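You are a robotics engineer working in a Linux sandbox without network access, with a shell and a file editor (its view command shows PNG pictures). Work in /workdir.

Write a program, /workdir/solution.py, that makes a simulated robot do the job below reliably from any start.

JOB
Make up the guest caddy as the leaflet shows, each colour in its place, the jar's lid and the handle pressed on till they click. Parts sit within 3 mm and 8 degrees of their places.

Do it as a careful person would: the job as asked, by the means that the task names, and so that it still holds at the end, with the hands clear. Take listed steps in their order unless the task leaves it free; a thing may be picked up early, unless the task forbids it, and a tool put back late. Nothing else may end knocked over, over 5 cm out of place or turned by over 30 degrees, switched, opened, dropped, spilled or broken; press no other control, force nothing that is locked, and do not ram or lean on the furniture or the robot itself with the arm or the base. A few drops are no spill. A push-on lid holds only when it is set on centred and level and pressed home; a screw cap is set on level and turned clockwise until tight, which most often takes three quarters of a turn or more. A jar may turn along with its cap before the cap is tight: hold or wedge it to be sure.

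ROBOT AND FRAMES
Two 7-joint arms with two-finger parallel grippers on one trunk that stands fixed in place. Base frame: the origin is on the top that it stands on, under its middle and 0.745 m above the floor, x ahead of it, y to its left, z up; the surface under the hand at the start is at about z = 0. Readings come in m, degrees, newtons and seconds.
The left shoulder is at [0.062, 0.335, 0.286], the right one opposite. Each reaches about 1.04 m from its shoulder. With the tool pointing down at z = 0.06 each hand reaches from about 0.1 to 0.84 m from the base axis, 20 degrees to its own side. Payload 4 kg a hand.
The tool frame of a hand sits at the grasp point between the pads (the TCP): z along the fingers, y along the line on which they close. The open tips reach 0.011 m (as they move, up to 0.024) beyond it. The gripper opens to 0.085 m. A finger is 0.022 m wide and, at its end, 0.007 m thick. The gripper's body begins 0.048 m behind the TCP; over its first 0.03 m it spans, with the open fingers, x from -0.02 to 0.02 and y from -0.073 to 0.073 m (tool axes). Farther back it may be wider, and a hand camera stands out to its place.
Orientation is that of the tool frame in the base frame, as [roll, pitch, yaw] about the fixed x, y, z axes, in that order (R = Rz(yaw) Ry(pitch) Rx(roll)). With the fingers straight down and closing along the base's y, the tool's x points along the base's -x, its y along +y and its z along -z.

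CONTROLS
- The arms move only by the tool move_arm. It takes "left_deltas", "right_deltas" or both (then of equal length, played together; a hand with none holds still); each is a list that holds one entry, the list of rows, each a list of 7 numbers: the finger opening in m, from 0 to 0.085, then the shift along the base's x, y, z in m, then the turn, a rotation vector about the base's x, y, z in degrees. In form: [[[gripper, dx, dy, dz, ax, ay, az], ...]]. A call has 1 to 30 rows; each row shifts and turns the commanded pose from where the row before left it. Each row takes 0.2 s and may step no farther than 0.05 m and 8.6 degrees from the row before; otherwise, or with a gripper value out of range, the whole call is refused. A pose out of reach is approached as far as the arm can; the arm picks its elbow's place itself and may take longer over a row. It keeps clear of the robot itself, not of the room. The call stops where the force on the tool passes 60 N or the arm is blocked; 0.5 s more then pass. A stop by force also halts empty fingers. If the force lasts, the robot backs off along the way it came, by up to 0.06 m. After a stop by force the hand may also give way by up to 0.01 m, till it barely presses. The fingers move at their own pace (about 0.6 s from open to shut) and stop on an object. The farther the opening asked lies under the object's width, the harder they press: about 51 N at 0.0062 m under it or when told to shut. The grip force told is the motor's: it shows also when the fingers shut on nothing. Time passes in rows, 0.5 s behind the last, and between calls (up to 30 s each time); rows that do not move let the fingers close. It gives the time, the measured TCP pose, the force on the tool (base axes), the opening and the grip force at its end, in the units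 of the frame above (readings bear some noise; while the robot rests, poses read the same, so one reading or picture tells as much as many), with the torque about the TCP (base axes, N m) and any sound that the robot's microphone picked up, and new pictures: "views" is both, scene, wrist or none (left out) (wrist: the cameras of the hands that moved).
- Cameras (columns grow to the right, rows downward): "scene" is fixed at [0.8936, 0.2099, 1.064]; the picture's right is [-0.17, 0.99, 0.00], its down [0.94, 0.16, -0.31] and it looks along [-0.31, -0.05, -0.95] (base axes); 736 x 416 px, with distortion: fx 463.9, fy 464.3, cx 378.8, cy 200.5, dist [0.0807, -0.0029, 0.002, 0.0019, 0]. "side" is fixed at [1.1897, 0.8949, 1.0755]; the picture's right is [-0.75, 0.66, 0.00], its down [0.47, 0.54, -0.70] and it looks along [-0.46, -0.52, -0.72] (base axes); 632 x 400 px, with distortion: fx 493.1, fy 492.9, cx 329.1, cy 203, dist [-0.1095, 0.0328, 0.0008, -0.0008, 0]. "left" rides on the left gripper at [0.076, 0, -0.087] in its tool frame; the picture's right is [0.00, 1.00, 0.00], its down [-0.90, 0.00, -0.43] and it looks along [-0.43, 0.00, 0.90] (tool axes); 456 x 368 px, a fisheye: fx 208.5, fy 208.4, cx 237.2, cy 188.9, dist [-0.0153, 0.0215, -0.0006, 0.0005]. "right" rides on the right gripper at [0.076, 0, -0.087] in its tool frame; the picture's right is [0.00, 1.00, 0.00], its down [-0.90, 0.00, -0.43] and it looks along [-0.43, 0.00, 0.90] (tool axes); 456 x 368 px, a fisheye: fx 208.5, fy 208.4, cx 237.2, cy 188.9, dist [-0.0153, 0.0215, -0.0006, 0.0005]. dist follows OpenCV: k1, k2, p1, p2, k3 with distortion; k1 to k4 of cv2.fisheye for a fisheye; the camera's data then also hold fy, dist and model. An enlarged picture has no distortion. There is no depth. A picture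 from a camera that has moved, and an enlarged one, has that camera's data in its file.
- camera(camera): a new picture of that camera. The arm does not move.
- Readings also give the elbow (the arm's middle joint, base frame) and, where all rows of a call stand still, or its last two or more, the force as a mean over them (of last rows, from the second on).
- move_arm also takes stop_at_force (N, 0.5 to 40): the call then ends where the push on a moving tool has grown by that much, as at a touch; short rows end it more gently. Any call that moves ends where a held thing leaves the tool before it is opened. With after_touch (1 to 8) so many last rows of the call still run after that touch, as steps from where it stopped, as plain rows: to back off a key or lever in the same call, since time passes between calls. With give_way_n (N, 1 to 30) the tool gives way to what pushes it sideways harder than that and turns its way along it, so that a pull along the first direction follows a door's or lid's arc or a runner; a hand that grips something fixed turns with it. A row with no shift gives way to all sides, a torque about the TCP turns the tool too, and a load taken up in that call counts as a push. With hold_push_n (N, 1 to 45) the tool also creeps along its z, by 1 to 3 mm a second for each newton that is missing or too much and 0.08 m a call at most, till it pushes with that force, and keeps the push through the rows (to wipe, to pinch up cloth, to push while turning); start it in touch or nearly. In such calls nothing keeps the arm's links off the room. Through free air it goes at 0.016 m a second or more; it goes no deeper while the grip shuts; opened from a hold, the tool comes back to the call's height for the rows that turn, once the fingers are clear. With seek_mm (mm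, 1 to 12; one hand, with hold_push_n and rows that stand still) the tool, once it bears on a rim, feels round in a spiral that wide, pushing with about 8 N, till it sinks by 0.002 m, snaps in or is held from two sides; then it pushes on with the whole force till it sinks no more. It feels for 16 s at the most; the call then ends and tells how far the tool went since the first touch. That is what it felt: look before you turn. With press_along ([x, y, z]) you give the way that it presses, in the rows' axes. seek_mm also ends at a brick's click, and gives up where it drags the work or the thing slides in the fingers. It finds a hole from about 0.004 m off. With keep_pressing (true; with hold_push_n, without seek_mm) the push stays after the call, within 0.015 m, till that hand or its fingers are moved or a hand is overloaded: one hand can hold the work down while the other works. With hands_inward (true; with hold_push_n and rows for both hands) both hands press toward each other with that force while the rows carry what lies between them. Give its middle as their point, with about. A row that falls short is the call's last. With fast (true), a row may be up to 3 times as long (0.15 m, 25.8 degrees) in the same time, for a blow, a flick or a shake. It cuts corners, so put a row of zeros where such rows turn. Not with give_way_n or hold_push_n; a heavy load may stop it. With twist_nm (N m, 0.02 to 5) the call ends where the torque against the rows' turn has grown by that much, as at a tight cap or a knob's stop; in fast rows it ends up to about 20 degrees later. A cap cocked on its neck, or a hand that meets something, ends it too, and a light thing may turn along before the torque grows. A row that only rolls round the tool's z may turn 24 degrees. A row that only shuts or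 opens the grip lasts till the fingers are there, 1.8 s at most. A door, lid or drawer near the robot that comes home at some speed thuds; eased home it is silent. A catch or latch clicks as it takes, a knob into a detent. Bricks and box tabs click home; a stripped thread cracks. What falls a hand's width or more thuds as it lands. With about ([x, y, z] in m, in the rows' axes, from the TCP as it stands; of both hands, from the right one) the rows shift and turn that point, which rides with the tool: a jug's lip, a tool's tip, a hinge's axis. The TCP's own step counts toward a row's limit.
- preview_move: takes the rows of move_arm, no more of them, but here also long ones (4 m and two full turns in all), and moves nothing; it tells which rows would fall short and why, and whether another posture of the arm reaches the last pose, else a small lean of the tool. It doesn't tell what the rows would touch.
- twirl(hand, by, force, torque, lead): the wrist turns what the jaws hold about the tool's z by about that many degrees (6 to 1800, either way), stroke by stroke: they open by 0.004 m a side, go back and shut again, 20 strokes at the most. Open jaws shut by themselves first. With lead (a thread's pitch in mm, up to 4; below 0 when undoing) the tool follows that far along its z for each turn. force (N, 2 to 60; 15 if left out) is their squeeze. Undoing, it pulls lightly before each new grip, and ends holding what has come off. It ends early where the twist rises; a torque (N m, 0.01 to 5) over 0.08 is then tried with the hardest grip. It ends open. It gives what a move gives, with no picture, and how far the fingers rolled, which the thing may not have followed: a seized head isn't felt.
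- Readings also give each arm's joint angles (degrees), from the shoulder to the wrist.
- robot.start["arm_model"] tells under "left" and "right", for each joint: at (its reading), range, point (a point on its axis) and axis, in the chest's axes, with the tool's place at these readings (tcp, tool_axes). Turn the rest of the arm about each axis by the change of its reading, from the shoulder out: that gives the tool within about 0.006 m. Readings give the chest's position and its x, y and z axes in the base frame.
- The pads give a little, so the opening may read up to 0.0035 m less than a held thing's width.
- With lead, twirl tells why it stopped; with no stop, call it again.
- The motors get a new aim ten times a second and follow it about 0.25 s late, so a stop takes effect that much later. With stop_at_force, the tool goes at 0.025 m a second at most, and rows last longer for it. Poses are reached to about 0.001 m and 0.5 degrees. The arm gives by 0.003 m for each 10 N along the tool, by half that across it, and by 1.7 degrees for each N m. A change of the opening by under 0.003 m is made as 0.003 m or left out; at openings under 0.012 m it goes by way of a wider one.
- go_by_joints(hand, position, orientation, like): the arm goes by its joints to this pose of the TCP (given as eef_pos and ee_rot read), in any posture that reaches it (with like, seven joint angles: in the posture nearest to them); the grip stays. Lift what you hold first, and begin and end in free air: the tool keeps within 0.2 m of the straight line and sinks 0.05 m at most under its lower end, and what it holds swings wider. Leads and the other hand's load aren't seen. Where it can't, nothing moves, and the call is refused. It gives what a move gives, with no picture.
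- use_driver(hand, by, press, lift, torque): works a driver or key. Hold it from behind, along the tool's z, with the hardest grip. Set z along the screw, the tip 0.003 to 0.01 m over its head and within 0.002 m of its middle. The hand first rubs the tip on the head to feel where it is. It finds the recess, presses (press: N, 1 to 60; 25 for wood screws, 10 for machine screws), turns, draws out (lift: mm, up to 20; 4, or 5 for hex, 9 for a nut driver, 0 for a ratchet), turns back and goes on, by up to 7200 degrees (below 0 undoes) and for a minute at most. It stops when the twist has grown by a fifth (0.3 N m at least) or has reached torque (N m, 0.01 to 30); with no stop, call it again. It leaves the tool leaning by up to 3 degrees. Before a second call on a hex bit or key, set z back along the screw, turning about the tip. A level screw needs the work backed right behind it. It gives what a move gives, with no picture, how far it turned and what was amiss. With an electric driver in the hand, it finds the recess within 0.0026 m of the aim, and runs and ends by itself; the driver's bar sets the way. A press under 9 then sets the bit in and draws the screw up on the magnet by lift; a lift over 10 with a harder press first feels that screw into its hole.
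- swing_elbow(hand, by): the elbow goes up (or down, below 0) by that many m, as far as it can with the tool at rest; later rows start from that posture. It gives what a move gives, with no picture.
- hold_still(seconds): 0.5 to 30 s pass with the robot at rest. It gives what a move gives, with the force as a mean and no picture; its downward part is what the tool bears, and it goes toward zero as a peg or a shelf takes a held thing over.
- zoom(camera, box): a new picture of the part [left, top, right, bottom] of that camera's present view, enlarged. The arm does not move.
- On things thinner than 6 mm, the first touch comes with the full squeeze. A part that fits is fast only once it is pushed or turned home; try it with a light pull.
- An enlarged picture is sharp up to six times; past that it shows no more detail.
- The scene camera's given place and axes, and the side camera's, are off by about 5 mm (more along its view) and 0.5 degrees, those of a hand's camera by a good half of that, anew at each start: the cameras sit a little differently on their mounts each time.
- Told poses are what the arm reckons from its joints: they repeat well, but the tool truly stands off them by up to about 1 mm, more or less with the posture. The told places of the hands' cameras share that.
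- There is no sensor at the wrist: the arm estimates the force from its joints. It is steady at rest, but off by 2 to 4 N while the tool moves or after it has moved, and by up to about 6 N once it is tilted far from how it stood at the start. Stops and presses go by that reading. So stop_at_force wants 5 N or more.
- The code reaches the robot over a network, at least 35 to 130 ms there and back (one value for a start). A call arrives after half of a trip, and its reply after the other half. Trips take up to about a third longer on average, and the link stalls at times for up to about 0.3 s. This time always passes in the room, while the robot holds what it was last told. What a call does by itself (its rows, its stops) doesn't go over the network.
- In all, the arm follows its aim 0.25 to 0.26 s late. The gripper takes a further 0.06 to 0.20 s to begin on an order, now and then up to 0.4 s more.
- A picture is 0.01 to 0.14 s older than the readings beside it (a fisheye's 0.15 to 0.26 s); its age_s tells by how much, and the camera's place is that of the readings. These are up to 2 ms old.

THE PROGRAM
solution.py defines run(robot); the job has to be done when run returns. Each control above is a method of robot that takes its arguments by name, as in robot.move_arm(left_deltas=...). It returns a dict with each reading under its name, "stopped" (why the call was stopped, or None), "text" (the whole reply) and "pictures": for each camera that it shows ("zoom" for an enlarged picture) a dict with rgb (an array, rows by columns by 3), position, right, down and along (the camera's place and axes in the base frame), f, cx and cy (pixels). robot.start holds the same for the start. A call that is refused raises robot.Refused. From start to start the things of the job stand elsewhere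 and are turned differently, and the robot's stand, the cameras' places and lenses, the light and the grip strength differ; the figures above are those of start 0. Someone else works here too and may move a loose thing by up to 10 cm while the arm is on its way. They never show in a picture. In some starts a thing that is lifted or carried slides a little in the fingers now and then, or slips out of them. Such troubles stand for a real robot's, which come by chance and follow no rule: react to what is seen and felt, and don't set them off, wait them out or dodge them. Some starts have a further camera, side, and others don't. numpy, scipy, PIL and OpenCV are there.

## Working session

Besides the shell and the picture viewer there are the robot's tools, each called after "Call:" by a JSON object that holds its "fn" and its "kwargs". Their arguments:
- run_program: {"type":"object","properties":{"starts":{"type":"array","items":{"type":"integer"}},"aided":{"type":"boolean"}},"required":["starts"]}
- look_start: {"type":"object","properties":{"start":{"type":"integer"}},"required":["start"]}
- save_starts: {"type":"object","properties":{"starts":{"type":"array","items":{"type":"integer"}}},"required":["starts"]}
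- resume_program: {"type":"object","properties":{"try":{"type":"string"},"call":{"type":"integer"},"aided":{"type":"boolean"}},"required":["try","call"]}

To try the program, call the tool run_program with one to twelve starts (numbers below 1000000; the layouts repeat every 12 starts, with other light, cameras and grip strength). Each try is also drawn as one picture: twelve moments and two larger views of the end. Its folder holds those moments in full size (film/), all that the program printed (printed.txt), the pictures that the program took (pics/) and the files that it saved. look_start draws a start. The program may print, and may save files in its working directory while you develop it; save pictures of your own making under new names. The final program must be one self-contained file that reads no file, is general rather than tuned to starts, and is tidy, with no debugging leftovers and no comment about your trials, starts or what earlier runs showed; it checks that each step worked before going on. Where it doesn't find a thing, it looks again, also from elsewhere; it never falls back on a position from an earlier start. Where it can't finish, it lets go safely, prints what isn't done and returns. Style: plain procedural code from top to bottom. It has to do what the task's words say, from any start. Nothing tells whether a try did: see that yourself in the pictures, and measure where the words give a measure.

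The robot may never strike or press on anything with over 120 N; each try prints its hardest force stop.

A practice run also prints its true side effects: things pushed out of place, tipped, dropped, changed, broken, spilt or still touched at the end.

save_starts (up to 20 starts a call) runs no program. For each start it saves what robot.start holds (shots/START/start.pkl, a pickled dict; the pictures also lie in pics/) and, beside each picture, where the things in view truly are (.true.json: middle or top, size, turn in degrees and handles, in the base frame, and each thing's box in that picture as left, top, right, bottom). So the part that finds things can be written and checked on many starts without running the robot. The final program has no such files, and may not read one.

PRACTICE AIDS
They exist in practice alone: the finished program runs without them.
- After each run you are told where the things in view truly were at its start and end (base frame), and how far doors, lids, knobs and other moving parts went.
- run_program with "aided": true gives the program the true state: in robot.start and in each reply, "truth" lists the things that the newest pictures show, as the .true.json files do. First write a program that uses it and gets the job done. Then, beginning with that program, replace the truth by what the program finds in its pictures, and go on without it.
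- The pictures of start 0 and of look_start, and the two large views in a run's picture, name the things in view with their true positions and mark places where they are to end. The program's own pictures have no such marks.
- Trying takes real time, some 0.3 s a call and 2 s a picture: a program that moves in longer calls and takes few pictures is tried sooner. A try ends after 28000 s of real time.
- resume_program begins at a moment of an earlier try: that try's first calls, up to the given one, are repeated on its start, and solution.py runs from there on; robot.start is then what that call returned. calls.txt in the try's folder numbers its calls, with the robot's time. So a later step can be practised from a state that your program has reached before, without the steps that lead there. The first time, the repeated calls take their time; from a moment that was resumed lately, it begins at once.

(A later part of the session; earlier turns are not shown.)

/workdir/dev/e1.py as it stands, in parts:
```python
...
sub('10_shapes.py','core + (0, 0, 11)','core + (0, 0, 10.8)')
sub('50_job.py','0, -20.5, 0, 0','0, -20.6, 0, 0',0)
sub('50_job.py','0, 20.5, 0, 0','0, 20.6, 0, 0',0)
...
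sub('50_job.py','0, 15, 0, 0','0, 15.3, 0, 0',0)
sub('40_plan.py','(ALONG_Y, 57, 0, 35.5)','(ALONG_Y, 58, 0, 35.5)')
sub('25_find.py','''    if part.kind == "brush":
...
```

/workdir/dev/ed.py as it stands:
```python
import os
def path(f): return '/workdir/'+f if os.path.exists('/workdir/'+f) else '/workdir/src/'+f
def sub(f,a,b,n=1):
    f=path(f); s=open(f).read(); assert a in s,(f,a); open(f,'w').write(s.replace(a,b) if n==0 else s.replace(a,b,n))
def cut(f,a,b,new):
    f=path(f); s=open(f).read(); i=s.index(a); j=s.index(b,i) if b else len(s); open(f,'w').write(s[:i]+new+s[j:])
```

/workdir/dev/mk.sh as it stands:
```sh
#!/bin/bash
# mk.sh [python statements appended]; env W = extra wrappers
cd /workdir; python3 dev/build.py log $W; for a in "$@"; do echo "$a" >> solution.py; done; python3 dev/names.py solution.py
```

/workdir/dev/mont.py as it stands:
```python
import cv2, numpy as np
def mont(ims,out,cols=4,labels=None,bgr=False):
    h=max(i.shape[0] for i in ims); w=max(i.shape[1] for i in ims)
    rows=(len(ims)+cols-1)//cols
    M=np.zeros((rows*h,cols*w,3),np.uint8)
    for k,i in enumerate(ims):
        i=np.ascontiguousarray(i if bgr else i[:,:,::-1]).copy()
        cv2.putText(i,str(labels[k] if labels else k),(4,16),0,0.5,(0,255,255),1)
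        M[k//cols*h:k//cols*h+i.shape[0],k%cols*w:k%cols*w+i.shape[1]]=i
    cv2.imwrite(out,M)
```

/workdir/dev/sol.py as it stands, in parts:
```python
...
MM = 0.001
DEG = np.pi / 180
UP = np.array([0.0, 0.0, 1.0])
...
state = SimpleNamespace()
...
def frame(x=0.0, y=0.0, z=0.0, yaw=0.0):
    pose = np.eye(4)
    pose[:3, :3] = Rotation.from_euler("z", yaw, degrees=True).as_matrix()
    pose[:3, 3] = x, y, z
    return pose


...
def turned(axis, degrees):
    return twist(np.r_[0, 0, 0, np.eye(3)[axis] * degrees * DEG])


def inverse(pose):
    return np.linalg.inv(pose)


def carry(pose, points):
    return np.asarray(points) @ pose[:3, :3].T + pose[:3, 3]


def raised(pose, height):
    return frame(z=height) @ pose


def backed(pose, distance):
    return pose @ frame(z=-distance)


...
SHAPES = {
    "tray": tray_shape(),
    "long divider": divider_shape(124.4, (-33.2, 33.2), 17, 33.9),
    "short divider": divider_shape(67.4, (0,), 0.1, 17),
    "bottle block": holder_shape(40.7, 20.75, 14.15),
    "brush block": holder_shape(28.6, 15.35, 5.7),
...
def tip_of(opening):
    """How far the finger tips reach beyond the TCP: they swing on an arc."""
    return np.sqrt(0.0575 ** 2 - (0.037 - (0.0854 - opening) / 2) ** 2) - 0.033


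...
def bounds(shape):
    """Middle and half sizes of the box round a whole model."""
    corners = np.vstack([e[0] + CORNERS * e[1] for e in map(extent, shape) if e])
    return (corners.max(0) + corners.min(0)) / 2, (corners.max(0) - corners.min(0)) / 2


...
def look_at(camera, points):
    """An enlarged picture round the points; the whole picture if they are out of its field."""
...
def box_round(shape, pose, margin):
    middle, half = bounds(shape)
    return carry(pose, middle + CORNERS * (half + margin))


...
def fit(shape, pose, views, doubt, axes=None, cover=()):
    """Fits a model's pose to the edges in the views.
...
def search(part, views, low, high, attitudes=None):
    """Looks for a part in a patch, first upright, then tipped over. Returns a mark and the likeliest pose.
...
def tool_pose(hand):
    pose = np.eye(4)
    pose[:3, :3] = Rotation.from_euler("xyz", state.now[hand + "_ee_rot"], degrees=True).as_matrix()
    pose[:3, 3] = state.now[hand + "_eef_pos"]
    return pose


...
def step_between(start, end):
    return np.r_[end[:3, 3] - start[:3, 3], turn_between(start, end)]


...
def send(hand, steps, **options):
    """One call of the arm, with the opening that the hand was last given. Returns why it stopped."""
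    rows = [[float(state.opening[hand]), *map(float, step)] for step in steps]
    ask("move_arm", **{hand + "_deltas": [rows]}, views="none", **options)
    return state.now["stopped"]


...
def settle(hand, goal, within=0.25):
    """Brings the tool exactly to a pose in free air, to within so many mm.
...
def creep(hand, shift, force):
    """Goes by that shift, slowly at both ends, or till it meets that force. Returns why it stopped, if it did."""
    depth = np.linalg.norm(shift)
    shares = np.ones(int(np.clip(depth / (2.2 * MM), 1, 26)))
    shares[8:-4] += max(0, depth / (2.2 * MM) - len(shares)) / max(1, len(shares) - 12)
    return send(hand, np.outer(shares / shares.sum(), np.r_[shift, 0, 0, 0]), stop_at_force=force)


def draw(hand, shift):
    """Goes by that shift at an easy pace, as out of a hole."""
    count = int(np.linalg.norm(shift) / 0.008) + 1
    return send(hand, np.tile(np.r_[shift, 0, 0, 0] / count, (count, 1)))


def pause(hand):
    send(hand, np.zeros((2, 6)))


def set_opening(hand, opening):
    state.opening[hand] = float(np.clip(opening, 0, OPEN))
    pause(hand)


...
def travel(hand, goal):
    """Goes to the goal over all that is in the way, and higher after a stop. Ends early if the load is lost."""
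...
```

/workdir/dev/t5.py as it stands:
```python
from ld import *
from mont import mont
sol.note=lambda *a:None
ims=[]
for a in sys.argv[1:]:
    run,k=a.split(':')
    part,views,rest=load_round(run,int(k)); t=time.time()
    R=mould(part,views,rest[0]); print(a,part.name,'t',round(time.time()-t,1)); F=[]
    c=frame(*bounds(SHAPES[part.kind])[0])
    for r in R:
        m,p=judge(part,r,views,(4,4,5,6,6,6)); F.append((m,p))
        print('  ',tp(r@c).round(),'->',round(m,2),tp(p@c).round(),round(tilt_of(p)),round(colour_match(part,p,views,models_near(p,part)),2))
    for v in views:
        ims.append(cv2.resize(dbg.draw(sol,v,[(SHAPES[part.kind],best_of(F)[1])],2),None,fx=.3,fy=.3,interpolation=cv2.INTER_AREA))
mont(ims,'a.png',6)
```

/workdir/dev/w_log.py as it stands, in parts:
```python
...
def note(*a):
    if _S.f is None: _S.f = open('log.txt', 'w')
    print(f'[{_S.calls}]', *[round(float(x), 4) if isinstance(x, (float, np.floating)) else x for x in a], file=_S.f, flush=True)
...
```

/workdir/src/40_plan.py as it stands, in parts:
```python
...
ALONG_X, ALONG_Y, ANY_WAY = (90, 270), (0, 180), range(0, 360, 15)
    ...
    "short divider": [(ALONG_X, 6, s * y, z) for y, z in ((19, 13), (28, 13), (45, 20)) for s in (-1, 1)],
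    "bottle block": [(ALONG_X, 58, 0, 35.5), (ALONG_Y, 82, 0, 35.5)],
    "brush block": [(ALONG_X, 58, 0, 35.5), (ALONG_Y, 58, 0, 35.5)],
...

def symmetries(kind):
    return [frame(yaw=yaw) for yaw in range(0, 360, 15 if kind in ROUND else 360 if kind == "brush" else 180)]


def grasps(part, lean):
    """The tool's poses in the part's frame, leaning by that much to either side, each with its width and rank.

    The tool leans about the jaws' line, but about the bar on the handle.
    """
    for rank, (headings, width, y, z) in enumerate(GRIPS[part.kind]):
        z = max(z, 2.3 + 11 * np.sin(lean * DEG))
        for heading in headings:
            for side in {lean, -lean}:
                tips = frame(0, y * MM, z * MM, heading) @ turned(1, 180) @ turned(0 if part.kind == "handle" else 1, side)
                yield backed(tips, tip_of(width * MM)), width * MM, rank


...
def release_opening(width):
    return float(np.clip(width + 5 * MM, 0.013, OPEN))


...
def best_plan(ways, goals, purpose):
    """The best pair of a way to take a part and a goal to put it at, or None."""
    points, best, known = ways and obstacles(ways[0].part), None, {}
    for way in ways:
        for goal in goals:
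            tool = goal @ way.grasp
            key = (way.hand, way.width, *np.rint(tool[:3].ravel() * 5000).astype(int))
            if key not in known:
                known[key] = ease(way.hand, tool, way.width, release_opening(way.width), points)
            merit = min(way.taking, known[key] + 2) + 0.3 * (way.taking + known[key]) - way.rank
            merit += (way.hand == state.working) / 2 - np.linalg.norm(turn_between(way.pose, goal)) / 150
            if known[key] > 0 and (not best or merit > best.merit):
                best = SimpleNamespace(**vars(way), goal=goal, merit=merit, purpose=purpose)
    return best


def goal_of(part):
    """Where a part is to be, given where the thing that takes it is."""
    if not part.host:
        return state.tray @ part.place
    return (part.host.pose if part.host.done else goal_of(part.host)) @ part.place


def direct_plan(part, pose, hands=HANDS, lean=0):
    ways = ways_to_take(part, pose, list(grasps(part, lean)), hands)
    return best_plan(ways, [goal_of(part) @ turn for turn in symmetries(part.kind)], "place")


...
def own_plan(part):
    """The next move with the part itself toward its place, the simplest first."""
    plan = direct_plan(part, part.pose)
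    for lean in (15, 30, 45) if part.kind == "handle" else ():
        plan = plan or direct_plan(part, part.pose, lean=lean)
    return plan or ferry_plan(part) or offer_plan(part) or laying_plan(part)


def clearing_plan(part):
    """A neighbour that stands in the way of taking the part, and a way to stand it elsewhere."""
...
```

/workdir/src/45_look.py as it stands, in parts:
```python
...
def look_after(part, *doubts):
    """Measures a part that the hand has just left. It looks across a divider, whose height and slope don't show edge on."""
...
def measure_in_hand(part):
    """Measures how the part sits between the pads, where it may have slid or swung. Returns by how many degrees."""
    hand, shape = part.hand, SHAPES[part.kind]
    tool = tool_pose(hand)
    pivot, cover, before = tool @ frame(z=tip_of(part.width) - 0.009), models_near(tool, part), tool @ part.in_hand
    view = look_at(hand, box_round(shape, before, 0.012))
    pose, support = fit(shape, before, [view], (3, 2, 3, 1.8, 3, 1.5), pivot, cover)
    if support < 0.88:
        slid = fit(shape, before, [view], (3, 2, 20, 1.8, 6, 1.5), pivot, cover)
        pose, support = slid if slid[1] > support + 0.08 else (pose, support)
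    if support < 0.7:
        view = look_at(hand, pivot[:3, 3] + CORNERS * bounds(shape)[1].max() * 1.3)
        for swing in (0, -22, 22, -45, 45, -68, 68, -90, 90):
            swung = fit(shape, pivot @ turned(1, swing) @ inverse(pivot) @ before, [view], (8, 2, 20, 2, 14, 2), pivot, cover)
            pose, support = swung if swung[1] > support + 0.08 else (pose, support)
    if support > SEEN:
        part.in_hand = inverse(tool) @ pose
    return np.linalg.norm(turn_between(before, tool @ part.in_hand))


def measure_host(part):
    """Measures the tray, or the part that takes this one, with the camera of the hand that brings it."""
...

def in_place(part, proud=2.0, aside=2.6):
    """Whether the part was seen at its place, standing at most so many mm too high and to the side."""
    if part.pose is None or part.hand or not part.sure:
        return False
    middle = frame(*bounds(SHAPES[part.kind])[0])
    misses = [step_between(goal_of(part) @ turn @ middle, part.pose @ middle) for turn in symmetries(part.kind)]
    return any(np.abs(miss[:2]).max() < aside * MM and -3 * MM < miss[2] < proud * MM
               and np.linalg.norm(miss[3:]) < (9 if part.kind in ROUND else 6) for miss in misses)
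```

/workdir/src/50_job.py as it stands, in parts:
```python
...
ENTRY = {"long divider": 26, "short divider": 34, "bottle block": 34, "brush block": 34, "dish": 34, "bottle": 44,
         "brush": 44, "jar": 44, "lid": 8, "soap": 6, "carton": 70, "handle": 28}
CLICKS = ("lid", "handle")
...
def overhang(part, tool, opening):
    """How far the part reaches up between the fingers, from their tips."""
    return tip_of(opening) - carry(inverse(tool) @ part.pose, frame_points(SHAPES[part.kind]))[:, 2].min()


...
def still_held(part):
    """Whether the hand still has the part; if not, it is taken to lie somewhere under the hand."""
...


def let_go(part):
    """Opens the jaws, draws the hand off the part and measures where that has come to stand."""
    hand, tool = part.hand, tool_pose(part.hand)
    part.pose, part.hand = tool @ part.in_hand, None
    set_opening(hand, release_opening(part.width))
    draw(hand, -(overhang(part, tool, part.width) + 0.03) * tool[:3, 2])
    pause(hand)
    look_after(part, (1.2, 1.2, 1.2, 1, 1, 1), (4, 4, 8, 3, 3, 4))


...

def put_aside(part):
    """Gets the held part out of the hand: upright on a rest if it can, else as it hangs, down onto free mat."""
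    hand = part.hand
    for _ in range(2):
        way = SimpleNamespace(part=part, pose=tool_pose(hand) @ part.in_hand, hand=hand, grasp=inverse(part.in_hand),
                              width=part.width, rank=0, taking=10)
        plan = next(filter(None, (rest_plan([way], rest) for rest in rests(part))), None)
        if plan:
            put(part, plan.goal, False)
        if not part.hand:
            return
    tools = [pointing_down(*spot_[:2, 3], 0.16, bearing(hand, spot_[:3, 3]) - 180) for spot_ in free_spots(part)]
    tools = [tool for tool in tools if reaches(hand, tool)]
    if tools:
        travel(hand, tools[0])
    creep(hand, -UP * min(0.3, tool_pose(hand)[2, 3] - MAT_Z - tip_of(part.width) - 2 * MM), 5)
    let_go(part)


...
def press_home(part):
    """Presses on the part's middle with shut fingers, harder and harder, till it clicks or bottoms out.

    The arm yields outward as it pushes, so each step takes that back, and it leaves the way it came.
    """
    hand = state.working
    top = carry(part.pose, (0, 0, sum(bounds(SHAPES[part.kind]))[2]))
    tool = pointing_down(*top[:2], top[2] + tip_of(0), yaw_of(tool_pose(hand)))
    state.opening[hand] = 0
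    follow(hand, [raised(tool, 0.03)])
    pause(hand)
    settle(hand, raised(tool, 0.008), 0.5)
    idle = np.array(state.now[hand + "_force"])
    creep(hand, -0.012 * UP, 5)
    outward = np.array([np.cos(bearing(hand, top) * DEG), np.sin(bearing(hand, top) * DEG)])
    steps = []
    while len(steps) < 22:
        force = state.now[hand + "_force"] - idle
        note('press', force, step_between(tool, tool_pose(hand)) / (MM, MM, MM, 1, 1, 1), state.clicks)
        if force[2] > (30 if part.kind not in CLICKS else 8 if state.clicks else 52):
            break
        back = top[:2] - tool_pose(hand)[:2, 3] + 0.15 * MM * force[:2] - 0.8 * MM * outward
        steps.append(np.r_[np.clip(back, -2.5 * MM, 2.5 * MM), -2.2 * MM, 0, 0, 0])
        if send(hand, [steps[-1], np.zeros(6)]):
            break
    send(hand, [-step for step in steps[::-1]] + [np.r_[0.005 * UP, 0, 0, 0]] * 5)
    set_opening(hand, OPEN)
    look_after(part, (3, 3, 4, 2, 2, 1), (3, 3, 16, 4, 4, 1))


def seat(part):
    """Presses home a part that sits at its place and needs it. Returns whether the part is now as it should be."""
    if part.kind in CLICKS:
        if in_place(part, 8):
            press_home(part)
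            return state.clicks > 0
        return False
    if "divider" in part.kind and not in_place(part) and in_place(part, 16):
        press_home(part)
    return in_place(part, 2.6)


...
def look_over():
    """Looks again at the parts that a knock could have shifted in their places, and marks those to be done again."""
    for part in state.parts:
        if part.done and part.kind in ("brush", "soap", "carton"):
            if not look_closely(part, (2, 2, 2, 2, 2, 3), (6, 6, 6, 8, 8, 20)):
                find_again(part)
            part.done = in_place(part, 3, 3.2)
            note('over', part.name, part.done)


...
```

View /workdir/dev/a.png

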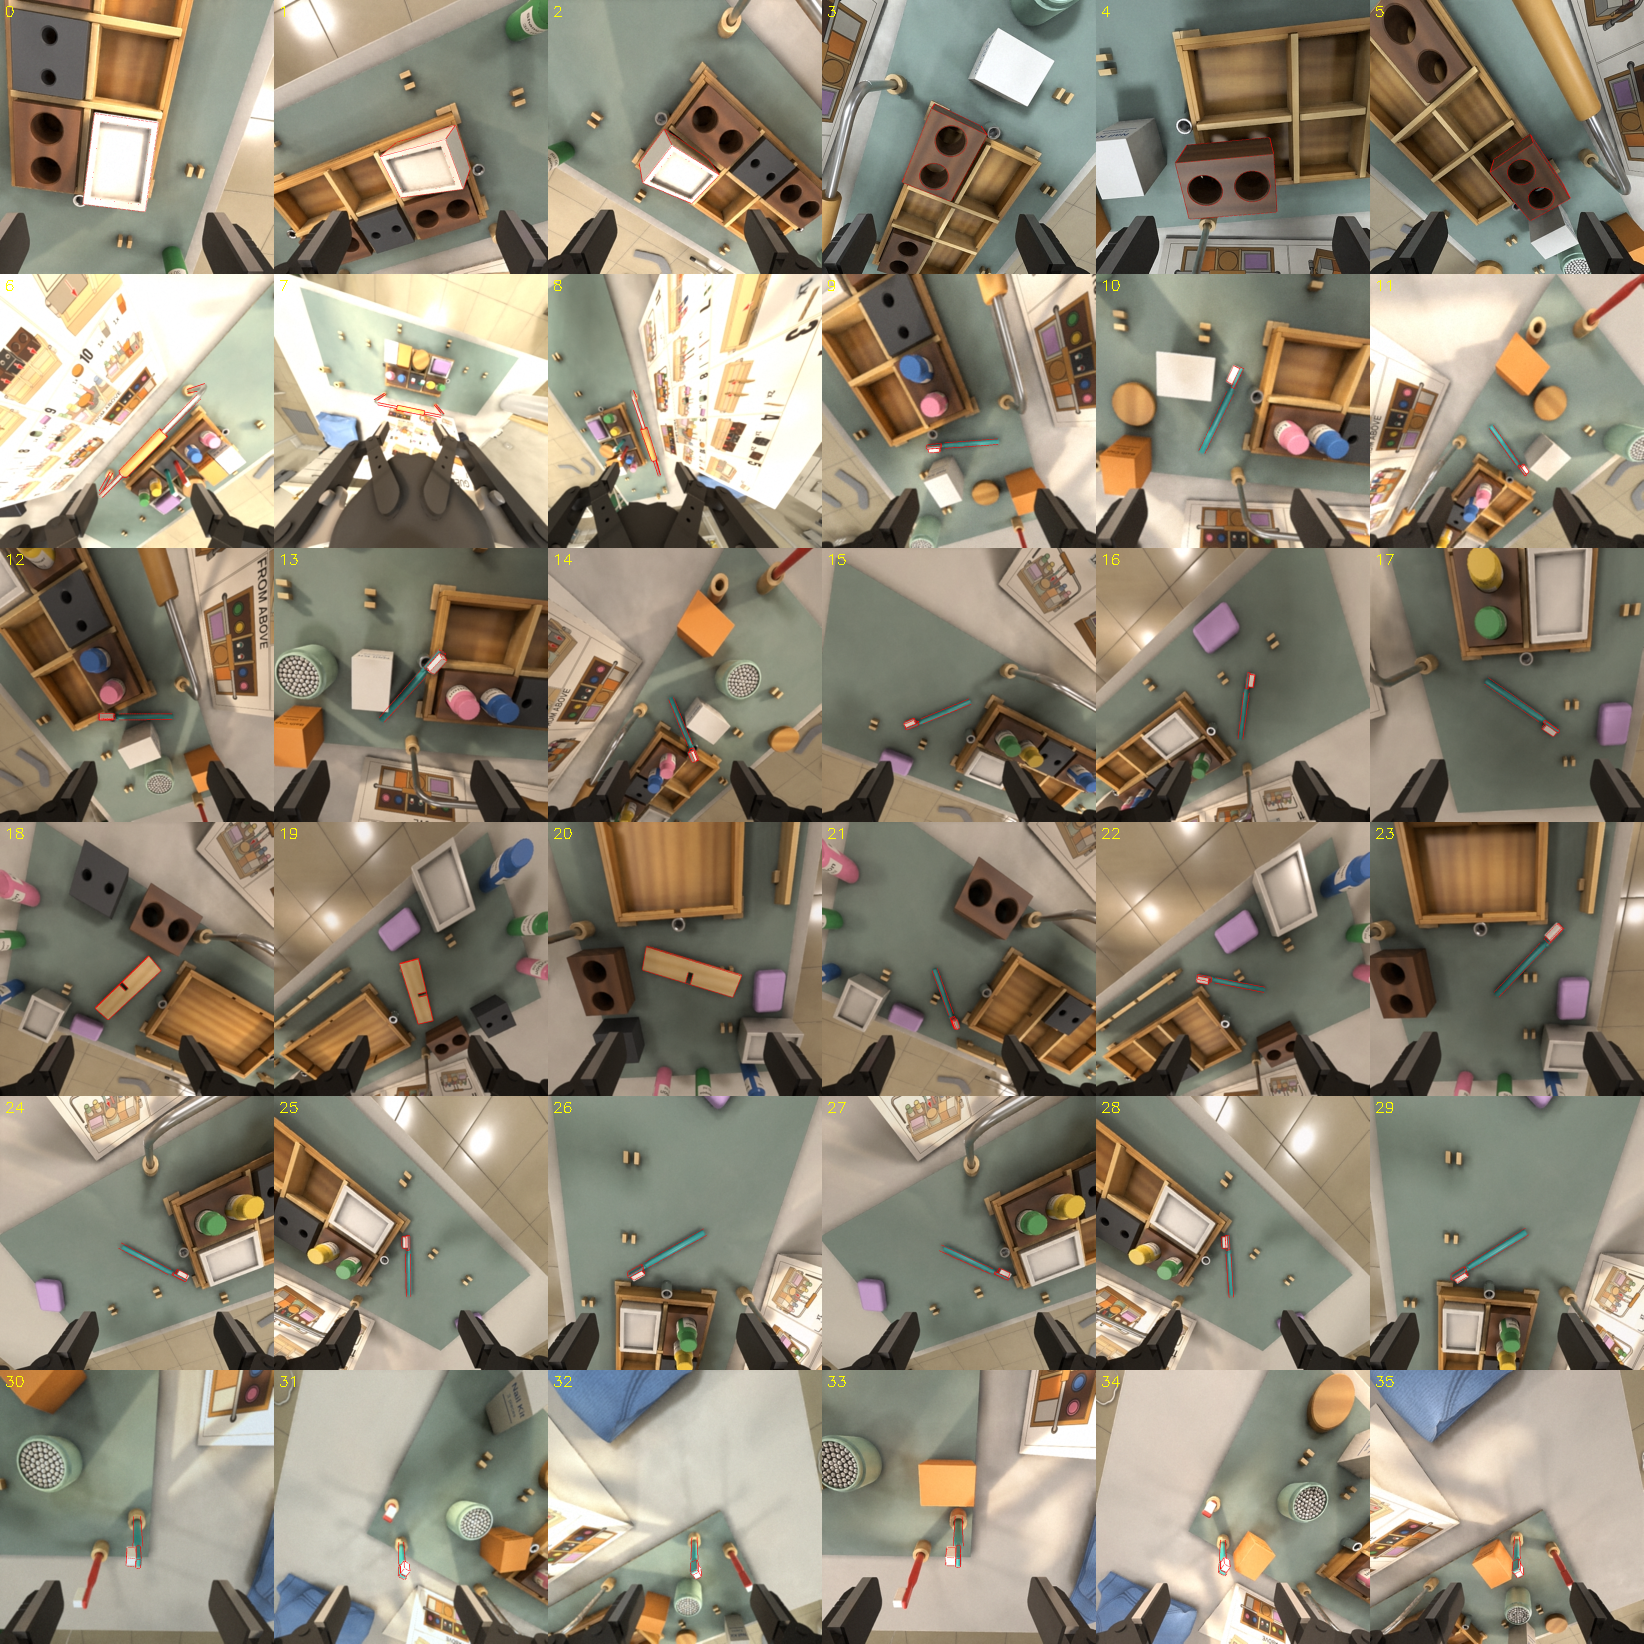

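```bash
cd /workdir; python3 - <<'E'
import glob,re,collections
D=collections.defaultdict(list)
for f in sorted(glob.glob('runs/02[56]_*/log.txt')):
    L=open(f).read().split('\n'); purpose=None
    for i,l in enumerate(L):
        m=re.search(r'\] plan (.*) (place|rest|offer) ',l)
        if m: purpose=m[2]
        m=re.search(r'\] put (.*) short (\S+) off .*\] \[(.*)\]',l)
        if m:
            k=m[1].split()[-1]; k=m[1].split()[-2]+k if k in('block','divider') else k
            D[k,purpose].append(f"{float(m[2]):.1f}{'t' if 'touch' in L[i-1] else ''}/{float(m[3].split(',')[2]):.0f}")
for k in sorted(D,key=str): print(k,' '.join(D[k]))
E
grep -h "PLACE" runs/02[56]_*/log.txt | python3 -c "
import sys,re,collections,numpy as np
D=collections.defaultdict(list)
for l in sys.stdin:
    m=re.search(r'PLACE (.*) True \[(.*?)\]',l); k=m[1].split()[-1]; k=m[1].split()[-2]+k if k in('block','divider') else k
    D[k].append([float(x) for x in m[2].split()])
for k,v in D.items(): v=np.array(v); print(k,len(v),v.min(0),v.max(0),v.mean(0).round(1))
"
```

```text
('bottle', 'place') -0.0/3 0.6/6 -0.9/2 -0.1/6 -1.7/0 -1.4/3 -0.2/3 0.7/4 -0.2/5 0.9/7 -0.7/4 0.1/6 -0.8/1 0.1t/2 -1.3/0 -0.8/3 42.5t/0 -1.1/1 43.5t/3 43.3t/3 46.7t/3 -1.2/2 43.4t/3 43.2t/2 42.7t/3 -1.2/4 0.0/5 -0.7/3 0.2t/4 -1.0/4 -0.4/6 -0.7/6 0.5/7 -1.1/-1 -1.4/5 -0.8/7 -0.4/3 -0.8/1 -0.7/4 -0.9/2 -1.2/3 -1.8/0 -0.8/4 -0.5/4 -0.6/2
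('bottle', 'rest') -0.4/4 -1.0/2 -0.4/2 -0.2/6 -0.4/1 -0.7/-0 -0.8/4
('bottleblock', 'place') -0.7/2 0.5/4 -0.6/4 -0.5t/1 -0.1/6 -0.2/5 -0.8/2 -0.7/1 -0.8/4 -0.8/4 0.6/4 0.1/4 0.2/4 0.2/5 -0.1/7 0.3/6 0.3/5 0.3/5 0.2/4 0.4/4 0.5/4
('bottleblock', 'rest') -1.0/1
('carton', 'place') -1.1/3 -0.4/4 -0.5/4 -0.5/5 -1.4/2 -0.8/1 -1.1/4 -0.8/2 0.1/5 0.4/7 -0.2/5 -0.0/5 -0.9t/3 -0.8/6 -0.5/3 0.1/5
('carton', 'rest') -0.1/2
('dish', 'place') -1.2/2 -0.9/2 -0.5/1 -1.3/0 -0.9/4 -0.1t/4 -0.2/5 -0.3/3 -0.2/3
('dish', 'rest') 0.4t/2 -0.2t/1
('handle', 'place') -0.7/3 16.3t/2 0.1/4 -0.6/4 0.9/5 -1.8/-2 2.6t/2 0.5/5 3.3t/2
('jar', 'place') 0.3/5 0.1/4 -0.0/4 -0.3/5 0.2/6 -0.2/6 3.3t/2 0.1/6 0.0/4
('lid', 'place') 0.7/8 0.9/6 0.7/5 0.2/4 0.5/6 0.0/5 1.1t/3 0.7/4
('lid', 'rest') 1.6t/4 -0.8t/4
('longdivider', 'place') -0.1/5 0.4/3 0.4/4 0.0t/-0 0.0t/-0 0.0t/-1 25.9t/-2 0.0t/1 0.0t/-1 0.0t/-1 0.0t/0 0.0t/-0 0.0t/-1 26.5t/-1 0.0t/-0 0.0t/-1 18.8t/2 17.8t/-1 17.4t/-1 4.8t/-2 17.1t/-2 16.7t/-1 16.8t/-0 28.3t/-2 0.0t/1 0.0/16 0.0/6 0.0t/1 -0.8/4 -0.3/4 -0.2/6 -0.7/5 0.1/7 -0.7/3
('shortdivider', 'place') 0.4/6 -0.2/2 0.2/4 0.0/11 0.0t/2 0.0/14 -0.0/3 0.2/4 -0.2/5 0.4t/3 0.5t/2 0.0/13 0.0/11 0.0/4 0.0/12 0.3/4 0.0/19 0.2t/2 0.2/6 0.4/4 22.8t/1 0.0/13 -0.5/3 -0.4/3
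('shortdivider', 'rest') 0.8t/1 -1.3/1
('soap', 'place') 0.6/5 -1.3/2 0.8/4 1.0/6 0.0/1 -0.1/6 -0.3/5 0.1/3
('soap', 'rest') -0.5/3 -0.8/-1 -1.3/-4 0.4t/-1 0.1/2
('toothbrush', 'offer') -0.6/6
('toothbrush', 'place') -0.3/3 -0.4/3 0.8/8 1.3/7 0.0/2 -0.5/5 0.5/7 0.7/8 1.9t/2 0.0/6 -0.4/4 0.5/6 3.3t/2 3.1t/2 2.9t/2 2.0t/2 1.0t/1 0.8/8
('toothbrush', 'rest') 1.4t/2
('toothbrushblock', 'place') -0.2/4 -0.1/3 0.3/6 -0.2/2 -0.4/5 -0.1/3 -0.3t/3 -0.6/4 -0.5/4 -0.2t/2
('toothbrushblock', 'rest') -0.3/0 -0.4/5 -0.3/0
longdivider 11 [-0.7  -1.3  -0.63] [1.04 0.98 1.1 ] [0.2 0.3 0. ]
shortdivider 22 [-2.22 -0.95 -0.92] [1.42 0.93 1.68] [ 0. -0. -0.]
bottleblock 21 [-0.12 -0.7  -0.92] [0.83 0.69 0.82] [ 0.3 -0.1 -0. ]
toothbrushblock 10 [-0.28 -0.65 -0.44] [1.26 1.6  0.24] [ 0.4  0.4 -0.1]
dish 9 [-0.12 -1.07 -1.33] [1.16 0.25 0.51] [ 0.5 -0.2 -0.6]
bottle 36 [-0.51 -1.01 -1.88] [1.23 0.87 0.96] [ 0.4 -0.1 -0.6]
toothbrush 16 [-1.29 -0.79 -0.8 ] [1.24 0.96 2.03] [ 0.1 -0.1  0.6]
jar 8 [ 0.25 -1.66 -0.39] [1.38 0.65 0.06] [ 0.8 -0.1 -0.2]
soap 8 [ 0.1  -0.5  -1.21] [0.89 0.48 0.87] [ 0.5 -0.   0.3]
lid 8 [-0.4  -0.63 -0.47] [1.29 0.35 1.28] [ 0.2 -0.1  0.6]
carton 16 [-0.38 -0.81 -1.03] [0.88 0.68 0.78] [ 0.2  0.1 -0.1]
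handle 7 [-0.62 -1.49 -2.04] [1.36 0.34 3.13] [ 0.1 -0.4  0.4]
```

```bash
cd /workdir; grep -l "short 4[2-6]" runs/02[56]_*/log.txt; grep -h "handle" runs/026_start2[056]/log.txt | cut -c1-200; cd dev; python3 - <<'E'
from ed import *
cut('40_plan.py','    "bottle block": [(ALONG_X, 58, 0, 35.5)','def symmetries','''    "bottle block": [(*across, 0, z) for z in (22, 35.5) for across in ((ALONG_X, 58), (ALONG_Y, 82))],
    "brush block": [(across, 58, 0, z) for z in (22, 35.5) for across in (ALONG_X, ALONG_Y)],
    "dish": [(*across, 0, z) for z in (22, 35.5) for across in ((ALONG_Y, 82), (ALONG_X, 58))],
    "bottle": [(ANY_WAY, 27, 0, 37), (ANY_WAY, 27, 0, 47), (ANY_WAY, 22, 0, 68)],
    "brush": [(ALONG_Y, 9.2, 0, 106)],
    "jar": [(ANY_WAY, 56, 0, z) for z in (28, 36, 45)],
    "lid": [(ANY_WAY, 55, 0, 2.5)],
    "soap": [(*across, 0, z) for z in (3, 9.5) for across in ((ALONG_X, 40), (ALONG_Y, 62))],
    "carton": [(ALONG_X, 55, 0, 46), (ALONG_X, 55, 0, 57), (ALONG_Y, 40, 0, 55)],
    "handle": [(ALONG_X, 18, 0, z) for z in (109, 115)],
}
BAR = 126
# How high over a part's underside the finger tips must stay at its place, to be clear of the walls round it (mm).
WALLS = {"bottle block": 35.5, "brush block": 35.5, "dish": 35.5, "jar": 35.5, "bottle": 46, "soap": 7.5}


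def last_slide(part, grasp, width):
    """How far a part in that grasp has to slide down into its place by itself."""
    return max(0, WALLS.get(part.kind, 0) * MM - carry(grasp, (0, 0, tip_of(width)))[2])


''')
sub('40_plan.py','''        z = max(z, 2.3 + 11 * np.sin(lean * DEG))
        for heading in headings:
            for side in {lean, -lean}:
                tips = frame(0, y * MM, z * MM, heading) @ turned(1, 180) @ turned(0 if part.kind == "handle" else 1, side)
                yield backed(tips, tip_of(width * MM)), width * MM, rank
''','''        z = max(z, 2.3 + 11 * np.sin(lean * DEG))
        pivot, axis = (BAR, 0) if part.kind == "handle" else (z, 1)
        for heading, side in product(headings, {lean, -lean}):
            tool = frame(0, y * MM, pivot * MM, heading) @ turned(1, 180) @ turned(axis, side)
            yield backed(tool, tip_of(width * MM) - (pivot - z) * MM), width * MM, rank
''')
sub('40_plan.py','''            tool = goal @ way.grasp
''','''            tool = raised(goal @ way.grasp, last_slide(way.part, way.grasp, way.width) * (purpose == "place"))
''')
sub('40_plan.py','''    """The next move with the part itself toward its place, the simplest first."""
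    plan = direct_plan(part, part.pose)
    for lean in (15, 30, 45) if part.kind == "handle" else ():
        plan = plan or direct_plan(part, part.pose, lean=lean)
    return plan or''','''    """The next move with the part itself toward its place, the simplest first.

    The handle is taken aslant, so that its bar does not hide its legs from the hand's camera.
    """
    plan = None
    for lean in (15, 30, 45, 0) if part.kind == "handle" else (0,):
        plan = plan or direct_plan(part, part.pose, lean=lean)
    return plan or''')
sub('45_look.py','''    view = look_at(hand, box_round(shape, before, 0.012))
    pose, support = fit(shape, before, [view], (3, 2, 3, 1.8, 3, 1.5), pivot, cover)
    if support < 0.88:
        slid = fit(shape, before, [view], (3, 2, 20, 1.8, 6, 1.5), pivot, cover)
''','''    view, roll = look_at(hand, box_round(shape, before, 0.012)), 1.8
    if part.kind == "handle":
        pivot[:3, 3], roll = carry(before, (0, 0, BAR * MM)), 7
    pose, support = fit(shape, before, [view], (3, 2, 3, roll, 3, 1.5), pivot, cover)
    if support < 0.88:
        slid = fit(shape, before, [view], (3, 2, 20, roll, 6, 1.5), pivot, cover)
''')
sub('45_look.py','''            pose, support = swung if swung[1] > support + 0.08 else (pose, support)''','''            pose, support = swung if swung[1] > max(support + 0.1, 0.76) else (pose, support)''')
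cut('50_job.py','def let_go','def put_aside','''def let_go(part, slide=0.0):
    """Opens the jaws, draws the hand off the part and measures where that has come to stand."""
    hand, tool = part.hand, tool_pose(part.hand)
    part.pose, part.hand = raised(tool @ part.in_hand, -slide), None
    set_opening(hand, release_opening(part.width))
    draw(hand, -(overhang(part, tool, part.width) + slide + 0.03) * tool[:3, 2])
    pause(hand)
    look_after(part, (1.2, 1.2, 1.2, 1, 1, 1), (4, 4, 8, 3, 3, 4))


def put(part, goal, final):
    """Brings the held part over the goal, lines it up by sight and lowers it. It stays in the hand if that fails."""
    hand, turn = part.hand, inverse(goal_of(part)) @ goal
    entry = ENTRY[part.kind] * MM if final else 0.03 if part.stand is not None else 0.008
    travel(hand, raised(goal @ inverse(part.in_hand), entry + 0.022))
    for attempt in range(3):
        pause(hand)
        if not still_held(part) or measure_in_hand(part) > 14:
            return
        if final:
            measure_host(part)
            goal = goal_of(part) @ turn
        tool = goal @ inverse(part.in_hand)
        slide = last_slide(part, inverse(part.in_hand), part.width) * final
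        beyond = 8 * MM if part.kind == "handle" else max(0, 1.8 * MM - slide) - slide
        settle(hand, raised(tool, entry + 0.008), 0.25 if entry > 0.01 or final else 0.8)
        creep(hand, -UP * (tool_pose(hand)[2, 3] - tool[2, 3] + beyond), 7 if final else 5)
        short = tool_pose(hand)[2, 3] - tool[2, 3] - slide
        if final and "divider" in part.kind and 0.8 * MM < short < 16.3 * MM:
            note('put', part.name, 'short', short / MM)
            creep(hand, -UP * (short + 5 * MM), 16)
            short = np.clip(tool_pose(hand)[2, 3] - tool[2, 3], -MM, 0)
        note('put', part.name, 'short', short / MM, 'slide', slide / MM, 'off', step_between(tool, tool_pose(hand)) / (MM, MM, MM, 1, 1, 1), state.now[hand + '_force'])
        if not still_held(part):
            return
        if -6 * MM < short < (9 if part.kind in CLICKS or attempt or not final else 5) * MM:
            return let_go(part, slide)
        draw(hand, UP * (entry + 0.015 - slide - short))


''')
sub('50_job.py','''    """Presses on the part's middle with shut fingers, harder and harder, till it clicks or bottoms out.

    The arm yields outward as it pushes, so each step takes that back, and it leaves the way it came.
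''','''    """Presses on the part's middle with shut fingers, harder and harder, till it clicks or bottoms out.

    The arm yields outward as it pushes, so each step takes that back, and it leaves the way it came.
    Returns how far above its place the part was felt to stand at the end.
''')
sub('50_job.py','''    send(hand, [-step for step in steps[::-1]]''','''    proud = carry(tool_pose(hand), (0, 0, tip_of(0)))[2] - height - goal_of(part)[2, 3]
    note('felt proud', proud / MM)
    send(hand, [-step for step in steps[::-1]]''')
sub('50_job.py','''    top = carry(part.pose, (0, 0, sum(bounds(SHAPES[part.kind]))[2]))
''','''    height = sum(bounds(SHAPES[part.kind]))[2]
    top = carry(part.pose, (0, 0, height))
''')
sub('50_job.py','''    look_after(part, (3, 3, 4, 2, 2, 1), (3, 3, 16, 4, 4, 1))
''','''    look_after(part, (3, 3, 4, 2, 2, 1), (3, 3, 16, 4, 4, 1))
    return proud
''')
sub('50_job.py','''    if "divider" in part.kind and not in_place(part) and in_place(part, 16):
        press_home(part)
    return in_place(part, 2.6)
''','''    if "divider" in part.kind:
        return in_place(part, 2) or in_place(part, 16) and press_home(part) < 1.5 * MM and in_place(part, 8)
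    return in_place(part, 5)
''')
sub('50_job.py','part.done = in_place(part, 3, 3.2)','part.done = in_place(part, 5, 3.2)')
sub('45_look.py','def in_place(part, proud=2.0, aside=2.6)','def in_place(part, proud, aside=2.6)')
E
cd ..; dev/mk.sh; grep -h -B1 -A3 "press " runs/026_start2[56]/log.txt | cut -c1-150 | head -60; cat dev/t_plan.py
```

```text
runs/025_start20/log.txt
[54]     search handle 0.8052 0.9082 [-122.51   -0.2     0.36    0.14    0.21   -0.45]
[54] found handle 0.9332 [-122.51   -0.2     0.36]
[704] STEP handle t 1099.0 real 1480
[704] plan handle place left 0.018 0.031 14.5078
[711]    fit 110 grip handle 0.8 [-0.68 -0.79 -0.3   0.03 -0.15  0.2 ]
[711]    fit 111 grip handle 0.85 [-0.58 -2.51 -0.65 -0.27 -0.21  0.17]
[711]    fit 112 grip handle 0.82 [ 0.03 -0.16  0.    0.    0.    0.08]
[720]    fit 113 measure_in_hand handle 0.75 [-0.17 -0.2   0.09  0.04 -0.04  0.07]
[720]    fit 114 measure_in_hand handle 0.83 [-0.21 -0.14  2.71  0.19  0.89  0.03]
[727] put handle short 2.5881 off [ 0.03 -0.28  2.59 -0.18 -0.19 -0.01] [-1.2, -0.1, 1.6]
[731]    fit 116 look_after handle 0.81 [ 0.04 -0.02 -0.01  0.04 -0.14 -0.01]
[731]    fit 117 look_after handle 0.79 [ 0.3  -0.47 -1.62 -0.07 -0.35 -0.08]
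[746]    fit 118 look_after handle 0.82 [-0.06 -0.16 -0.08  0.18 -0.12 -0.03]
[746] PLACE handle True [ 0.48 -0.9   2.49] in tray [ 0.48 -0.9  10.49]
[55]     search handle 1.0435 0.9604 [-122.99    0.01    0.2    -0.08    0.21    0.01]
[55] found handle 0.9854 [-122.99    0.01    0.2 ]
[807] STEP handle t 1286.4 real 1814
[807] plan handle place left 0.018 0.031 13.5006
[814]    fit 135 grip handle 0.81 [-0.59 -1.12 -0.42  0.05 -0.03 -0.53]
[814]    fit 136 grip handle 0.81 [-0.71 -2.11 -0.55 -0.14  0.02 -0.54]
[814]    fit 137 grip handle 0.8 [ 0.   -0.14 -0.   -0.    0.   -0.02]
[826]    fit 138 measure_in_hand handle 0.72 [ 0.09 -0.34  0.49 -0.01  0.2  -0.29]
[826]    fit 139 measure_in_hand handle 0.84 [-0.32 -0.3   2.7  -0.01  0.53 -0.31]
[831] put handle short 0.492 off [ 0.15 -0.18  0.49  0.09  0.18  0.03] [0.8, -0.1, 5.3]
[835]    fit 141 look_after handle 0.91 [-0.01 -0.03 -0.01 -0.05 -0.06 -0.21]
[848]    fit 142 look_after handle 0.88 [ 0.07 -0.2  -0.38 -0.07  0.05 -0.03]
[848] PLACE handle True [-0.23 -0.19  0.1 ] in tray [-0.23 -0.19  8.1 ]
[57]     search handle 1.0251 0.93 [-122.59   -0.29    0.29   -0.11    0.11   -0.11]
[57] found handle 0.955 [-122.59   -0.29    0.29]
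[693] STEP handle t 1120.3 real 1524
[693] plan handle place left 0.018 0.031 13.8388
[700]    fit 108 grip handle 0.85 [-0.7   0.3  -0.12 -0.01 -0.05 -0.02]
[712]    fit 109 measure_in_hand handle 0.78 [ 0.23  0.04  0.23  0.   -0.19 -0.11]
[712]    fit 110 measure_in_hand handle 0.84 [-0.06  0.03  2.63  0.    0.32 -0.11]
[719] put handle short 3.2542 off [ 0.5  -0.3   3.25 -0.13  0.06  0.02] [-2.1, 0.4, 2.1]
[723]    fit 112 look_after handle 0.79 [ 0.   -0.01 -0.   -0.02  0.   -0.2 ]
[723]    fit 113 look_after handle 0.85 [-0.04  0.43 -1.86  0.17 -0.05 -0.35]
[737]    fit 114 look_after handle 0.76 [-0.15  0.1  -0.12 -0.09 -0.15 -0.05]
[737]    fit 115 look_after handle 0.82 [ 0.18  0.4  -3.62  0.24 -0.3  -0.03]
[737] PLACE handle True [ 0.32 -0.46  3.13] in tray [ 0.55 -0.1  11.13]
[732]   ! move_arm ['heard: snap', 'stopped in row 5 (left hand): touch']
[732] press [-1.1 -0.9  0.7] [ 0.35  0.14  0.91  0.08 -0.29  0.  ] 1
[733] press [ 1.4 -1.4  2. ] [-0.65  0.34  0.91  0.03 -0.51 -0.  ] 1
[734] press [-1.3  0.   6.5] [ 0.05  0.34  1.01  0.01 -0.41  0.1 ] 1
[735] press [-0.8  0.5  9.4] [-0.05  0.24  1.01  0.03 -0.51  0.1 ] 1
[738]    fit 119 look_after lid 0.9 [ 0.12 -0.24  0.04  0.03 -0.24 -0.  ]
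[738] PLACE jar's lid True [ 0.32 -0.43  1.15] in tray [35.13 -0.15 59.16]
[738] STEP orange carton t 1193.1 real 1693
--
[840]   ! move_arm ['stopped in row 5 (left hand): touch']
[840] press [-1.   0.4  0.5] [0.07 0.21 0.3  0.1  0.1  0.2 ] 0
[841] press [-0.5  0.9  2.9] [-0.03  0.01  0.2   0.1  -0.1   0.2 ] 0
[842] press [-0.6  0.4  6. ] [-0.13  0.01  0.1   0.1  -0.3   0.2 ] 0
[843] press [ 0.1 -0.1  9.1] [-0.43  0.21  0.   -0.   -0.5   0.1 ] 0
[844] press [-0.7  0.8 12.5] [-0.43  0.11 -0.1   0.1  -0.5   0.2 ] 0
[845]   ! move_arm ['heard: snap']
[845] press [ 0.3  0.  15.6] [-0.33  0.01 -1.   -0.   -0.8   0.1 ] 1
[848]    fit 142 look_after handle 0.88 [ 0.07 -0.2  -0.38 -0.07  0.05 -0.03]
[848] PLACE handle True [-0.23 -0.19  0.1 ] in tray [-0.23 -0.19  8.1 ]
[851] END real 1914
--
[591]   ! move_arm ['stopped in row 5 (left hand): touch']
[591] press [-0.5  0.5  1.4] [-0.14 -0.28  1.25  0.1   0.1  -0.  ] 1
[592] press [-0.4  0.3  3.6] [-0.04 -0.28  1.15 -0.1  -0.2  -0.  ] 1
[593] press [-0.1 -0.2  6.5] [-0.14 -0.18  1.15 -0.3  -0.3  -0.1 ] 1
[594] press [ 0.3 -0.6  9.3] [-0.24  0.02  1.15 -0.4  -0.4  -0.1 ] 1
[597]    fit 91 look_after lid 0.88 [ 0.22  0.4   0.38  0.09  0.   -0.  ]
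[597] PLACE jar's lid True [0.42 0.05 1.28] in tray [33.79  0.67 59.28]
[597] STEP orange carton t 984.2 real 1342
--
[728]   ! move_arm ['stopped in row 5 (left hand): touch']
[728] press [-0.4  1.2  0.9] [ 0.55  0.02 -2.25  0.07  0.07 -0.1 ] 0
[729] press [0.9 2.3 3.5] [-0.45  0.32 -2.45 -0.07 -0.21 -0.  ] 0
[730] press [-0.2  1.9  6.5] [-0.45  0.42 -2.55 -0.14 -0.14 -0.1 ] 0
[731] press [-0.2  1.5  9.5] [-0.45  0.52 -2.65 -0.21 -0.35 -0.1 ] 0
[732] press [-0.9  1.8 12.9] [-0.35  0.52 -2.75 -0.28 -0.42 -0.1 ] 0
[733] press [-0.9  2.9 18.1] [-0.05  0.42 -2.85 -0.43 -0.56 -0.  ] 0
[734]   ! move_arm ['heard: snap']
[734] press [-0.1  3.  19. ] [-0.35  0.62 -3.95 -0.5  -0.63 -0.  ] 1
[737]    fit 114 look_after handle 0.76 [-0.15  0.1  -0.12 -0.09 -0.15 -0.05]
[737]    fit 115 look_after handle 0.82 [ 0.18  0.4  -3.62  0.24 -0.3  -0.03]
[737] PLACE handle True [ 0.32 -0.46  3.13] in tray [ 0.55 -0.1  11.13]
from ld import *
cv2.setNumThreads(1)
sol.note=lambda *a:None
for run in sys.argv[1:]:
    P=load_state(run,0); state.working=None; t0=time.time(); print(run,end=': ')
    if P['teal toothbrush'].pose is None: P['teal toothbrush'].pose=state.tray@frame(-.121,.346)
    for p in state.parts:
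        if p.kind in STANDS and p.pose is not None: p.stand=frame(*p.pose[:2,3],MAT_Z,yaw_of(p.pose))
    worst=0
    for p in state.parts:
        if p.pose is None: print('MISSING',p.name); continue
        for k in range(4):
            t1=time.time(); a=own_plan(p) or clearing_plan(p); worst=max(worst,time.time()-t1)
            if not a: print('NONE',p.name,end=' '); break
            state.working=a.hand; a.part.pose=a.goal
            if a.purpose=='place': print(p.name[:3]+p.name[-2:],f'{a.hand[0]}{a.width*1e3:.0f}:{a.merit:.0f}',end=' '); break
            print(f'[{a.part.name if a.part is not p else ""} {a.hand[0]} lean{np.degrees(np.arccos(-a.grasp[2,2])):.0f} {a.merit:.0f}]',end='')
        p.pose=goal_of(p); p.done=True
    print('t',round(time.time()-t0),'worst',round(worst),flush=True)
```

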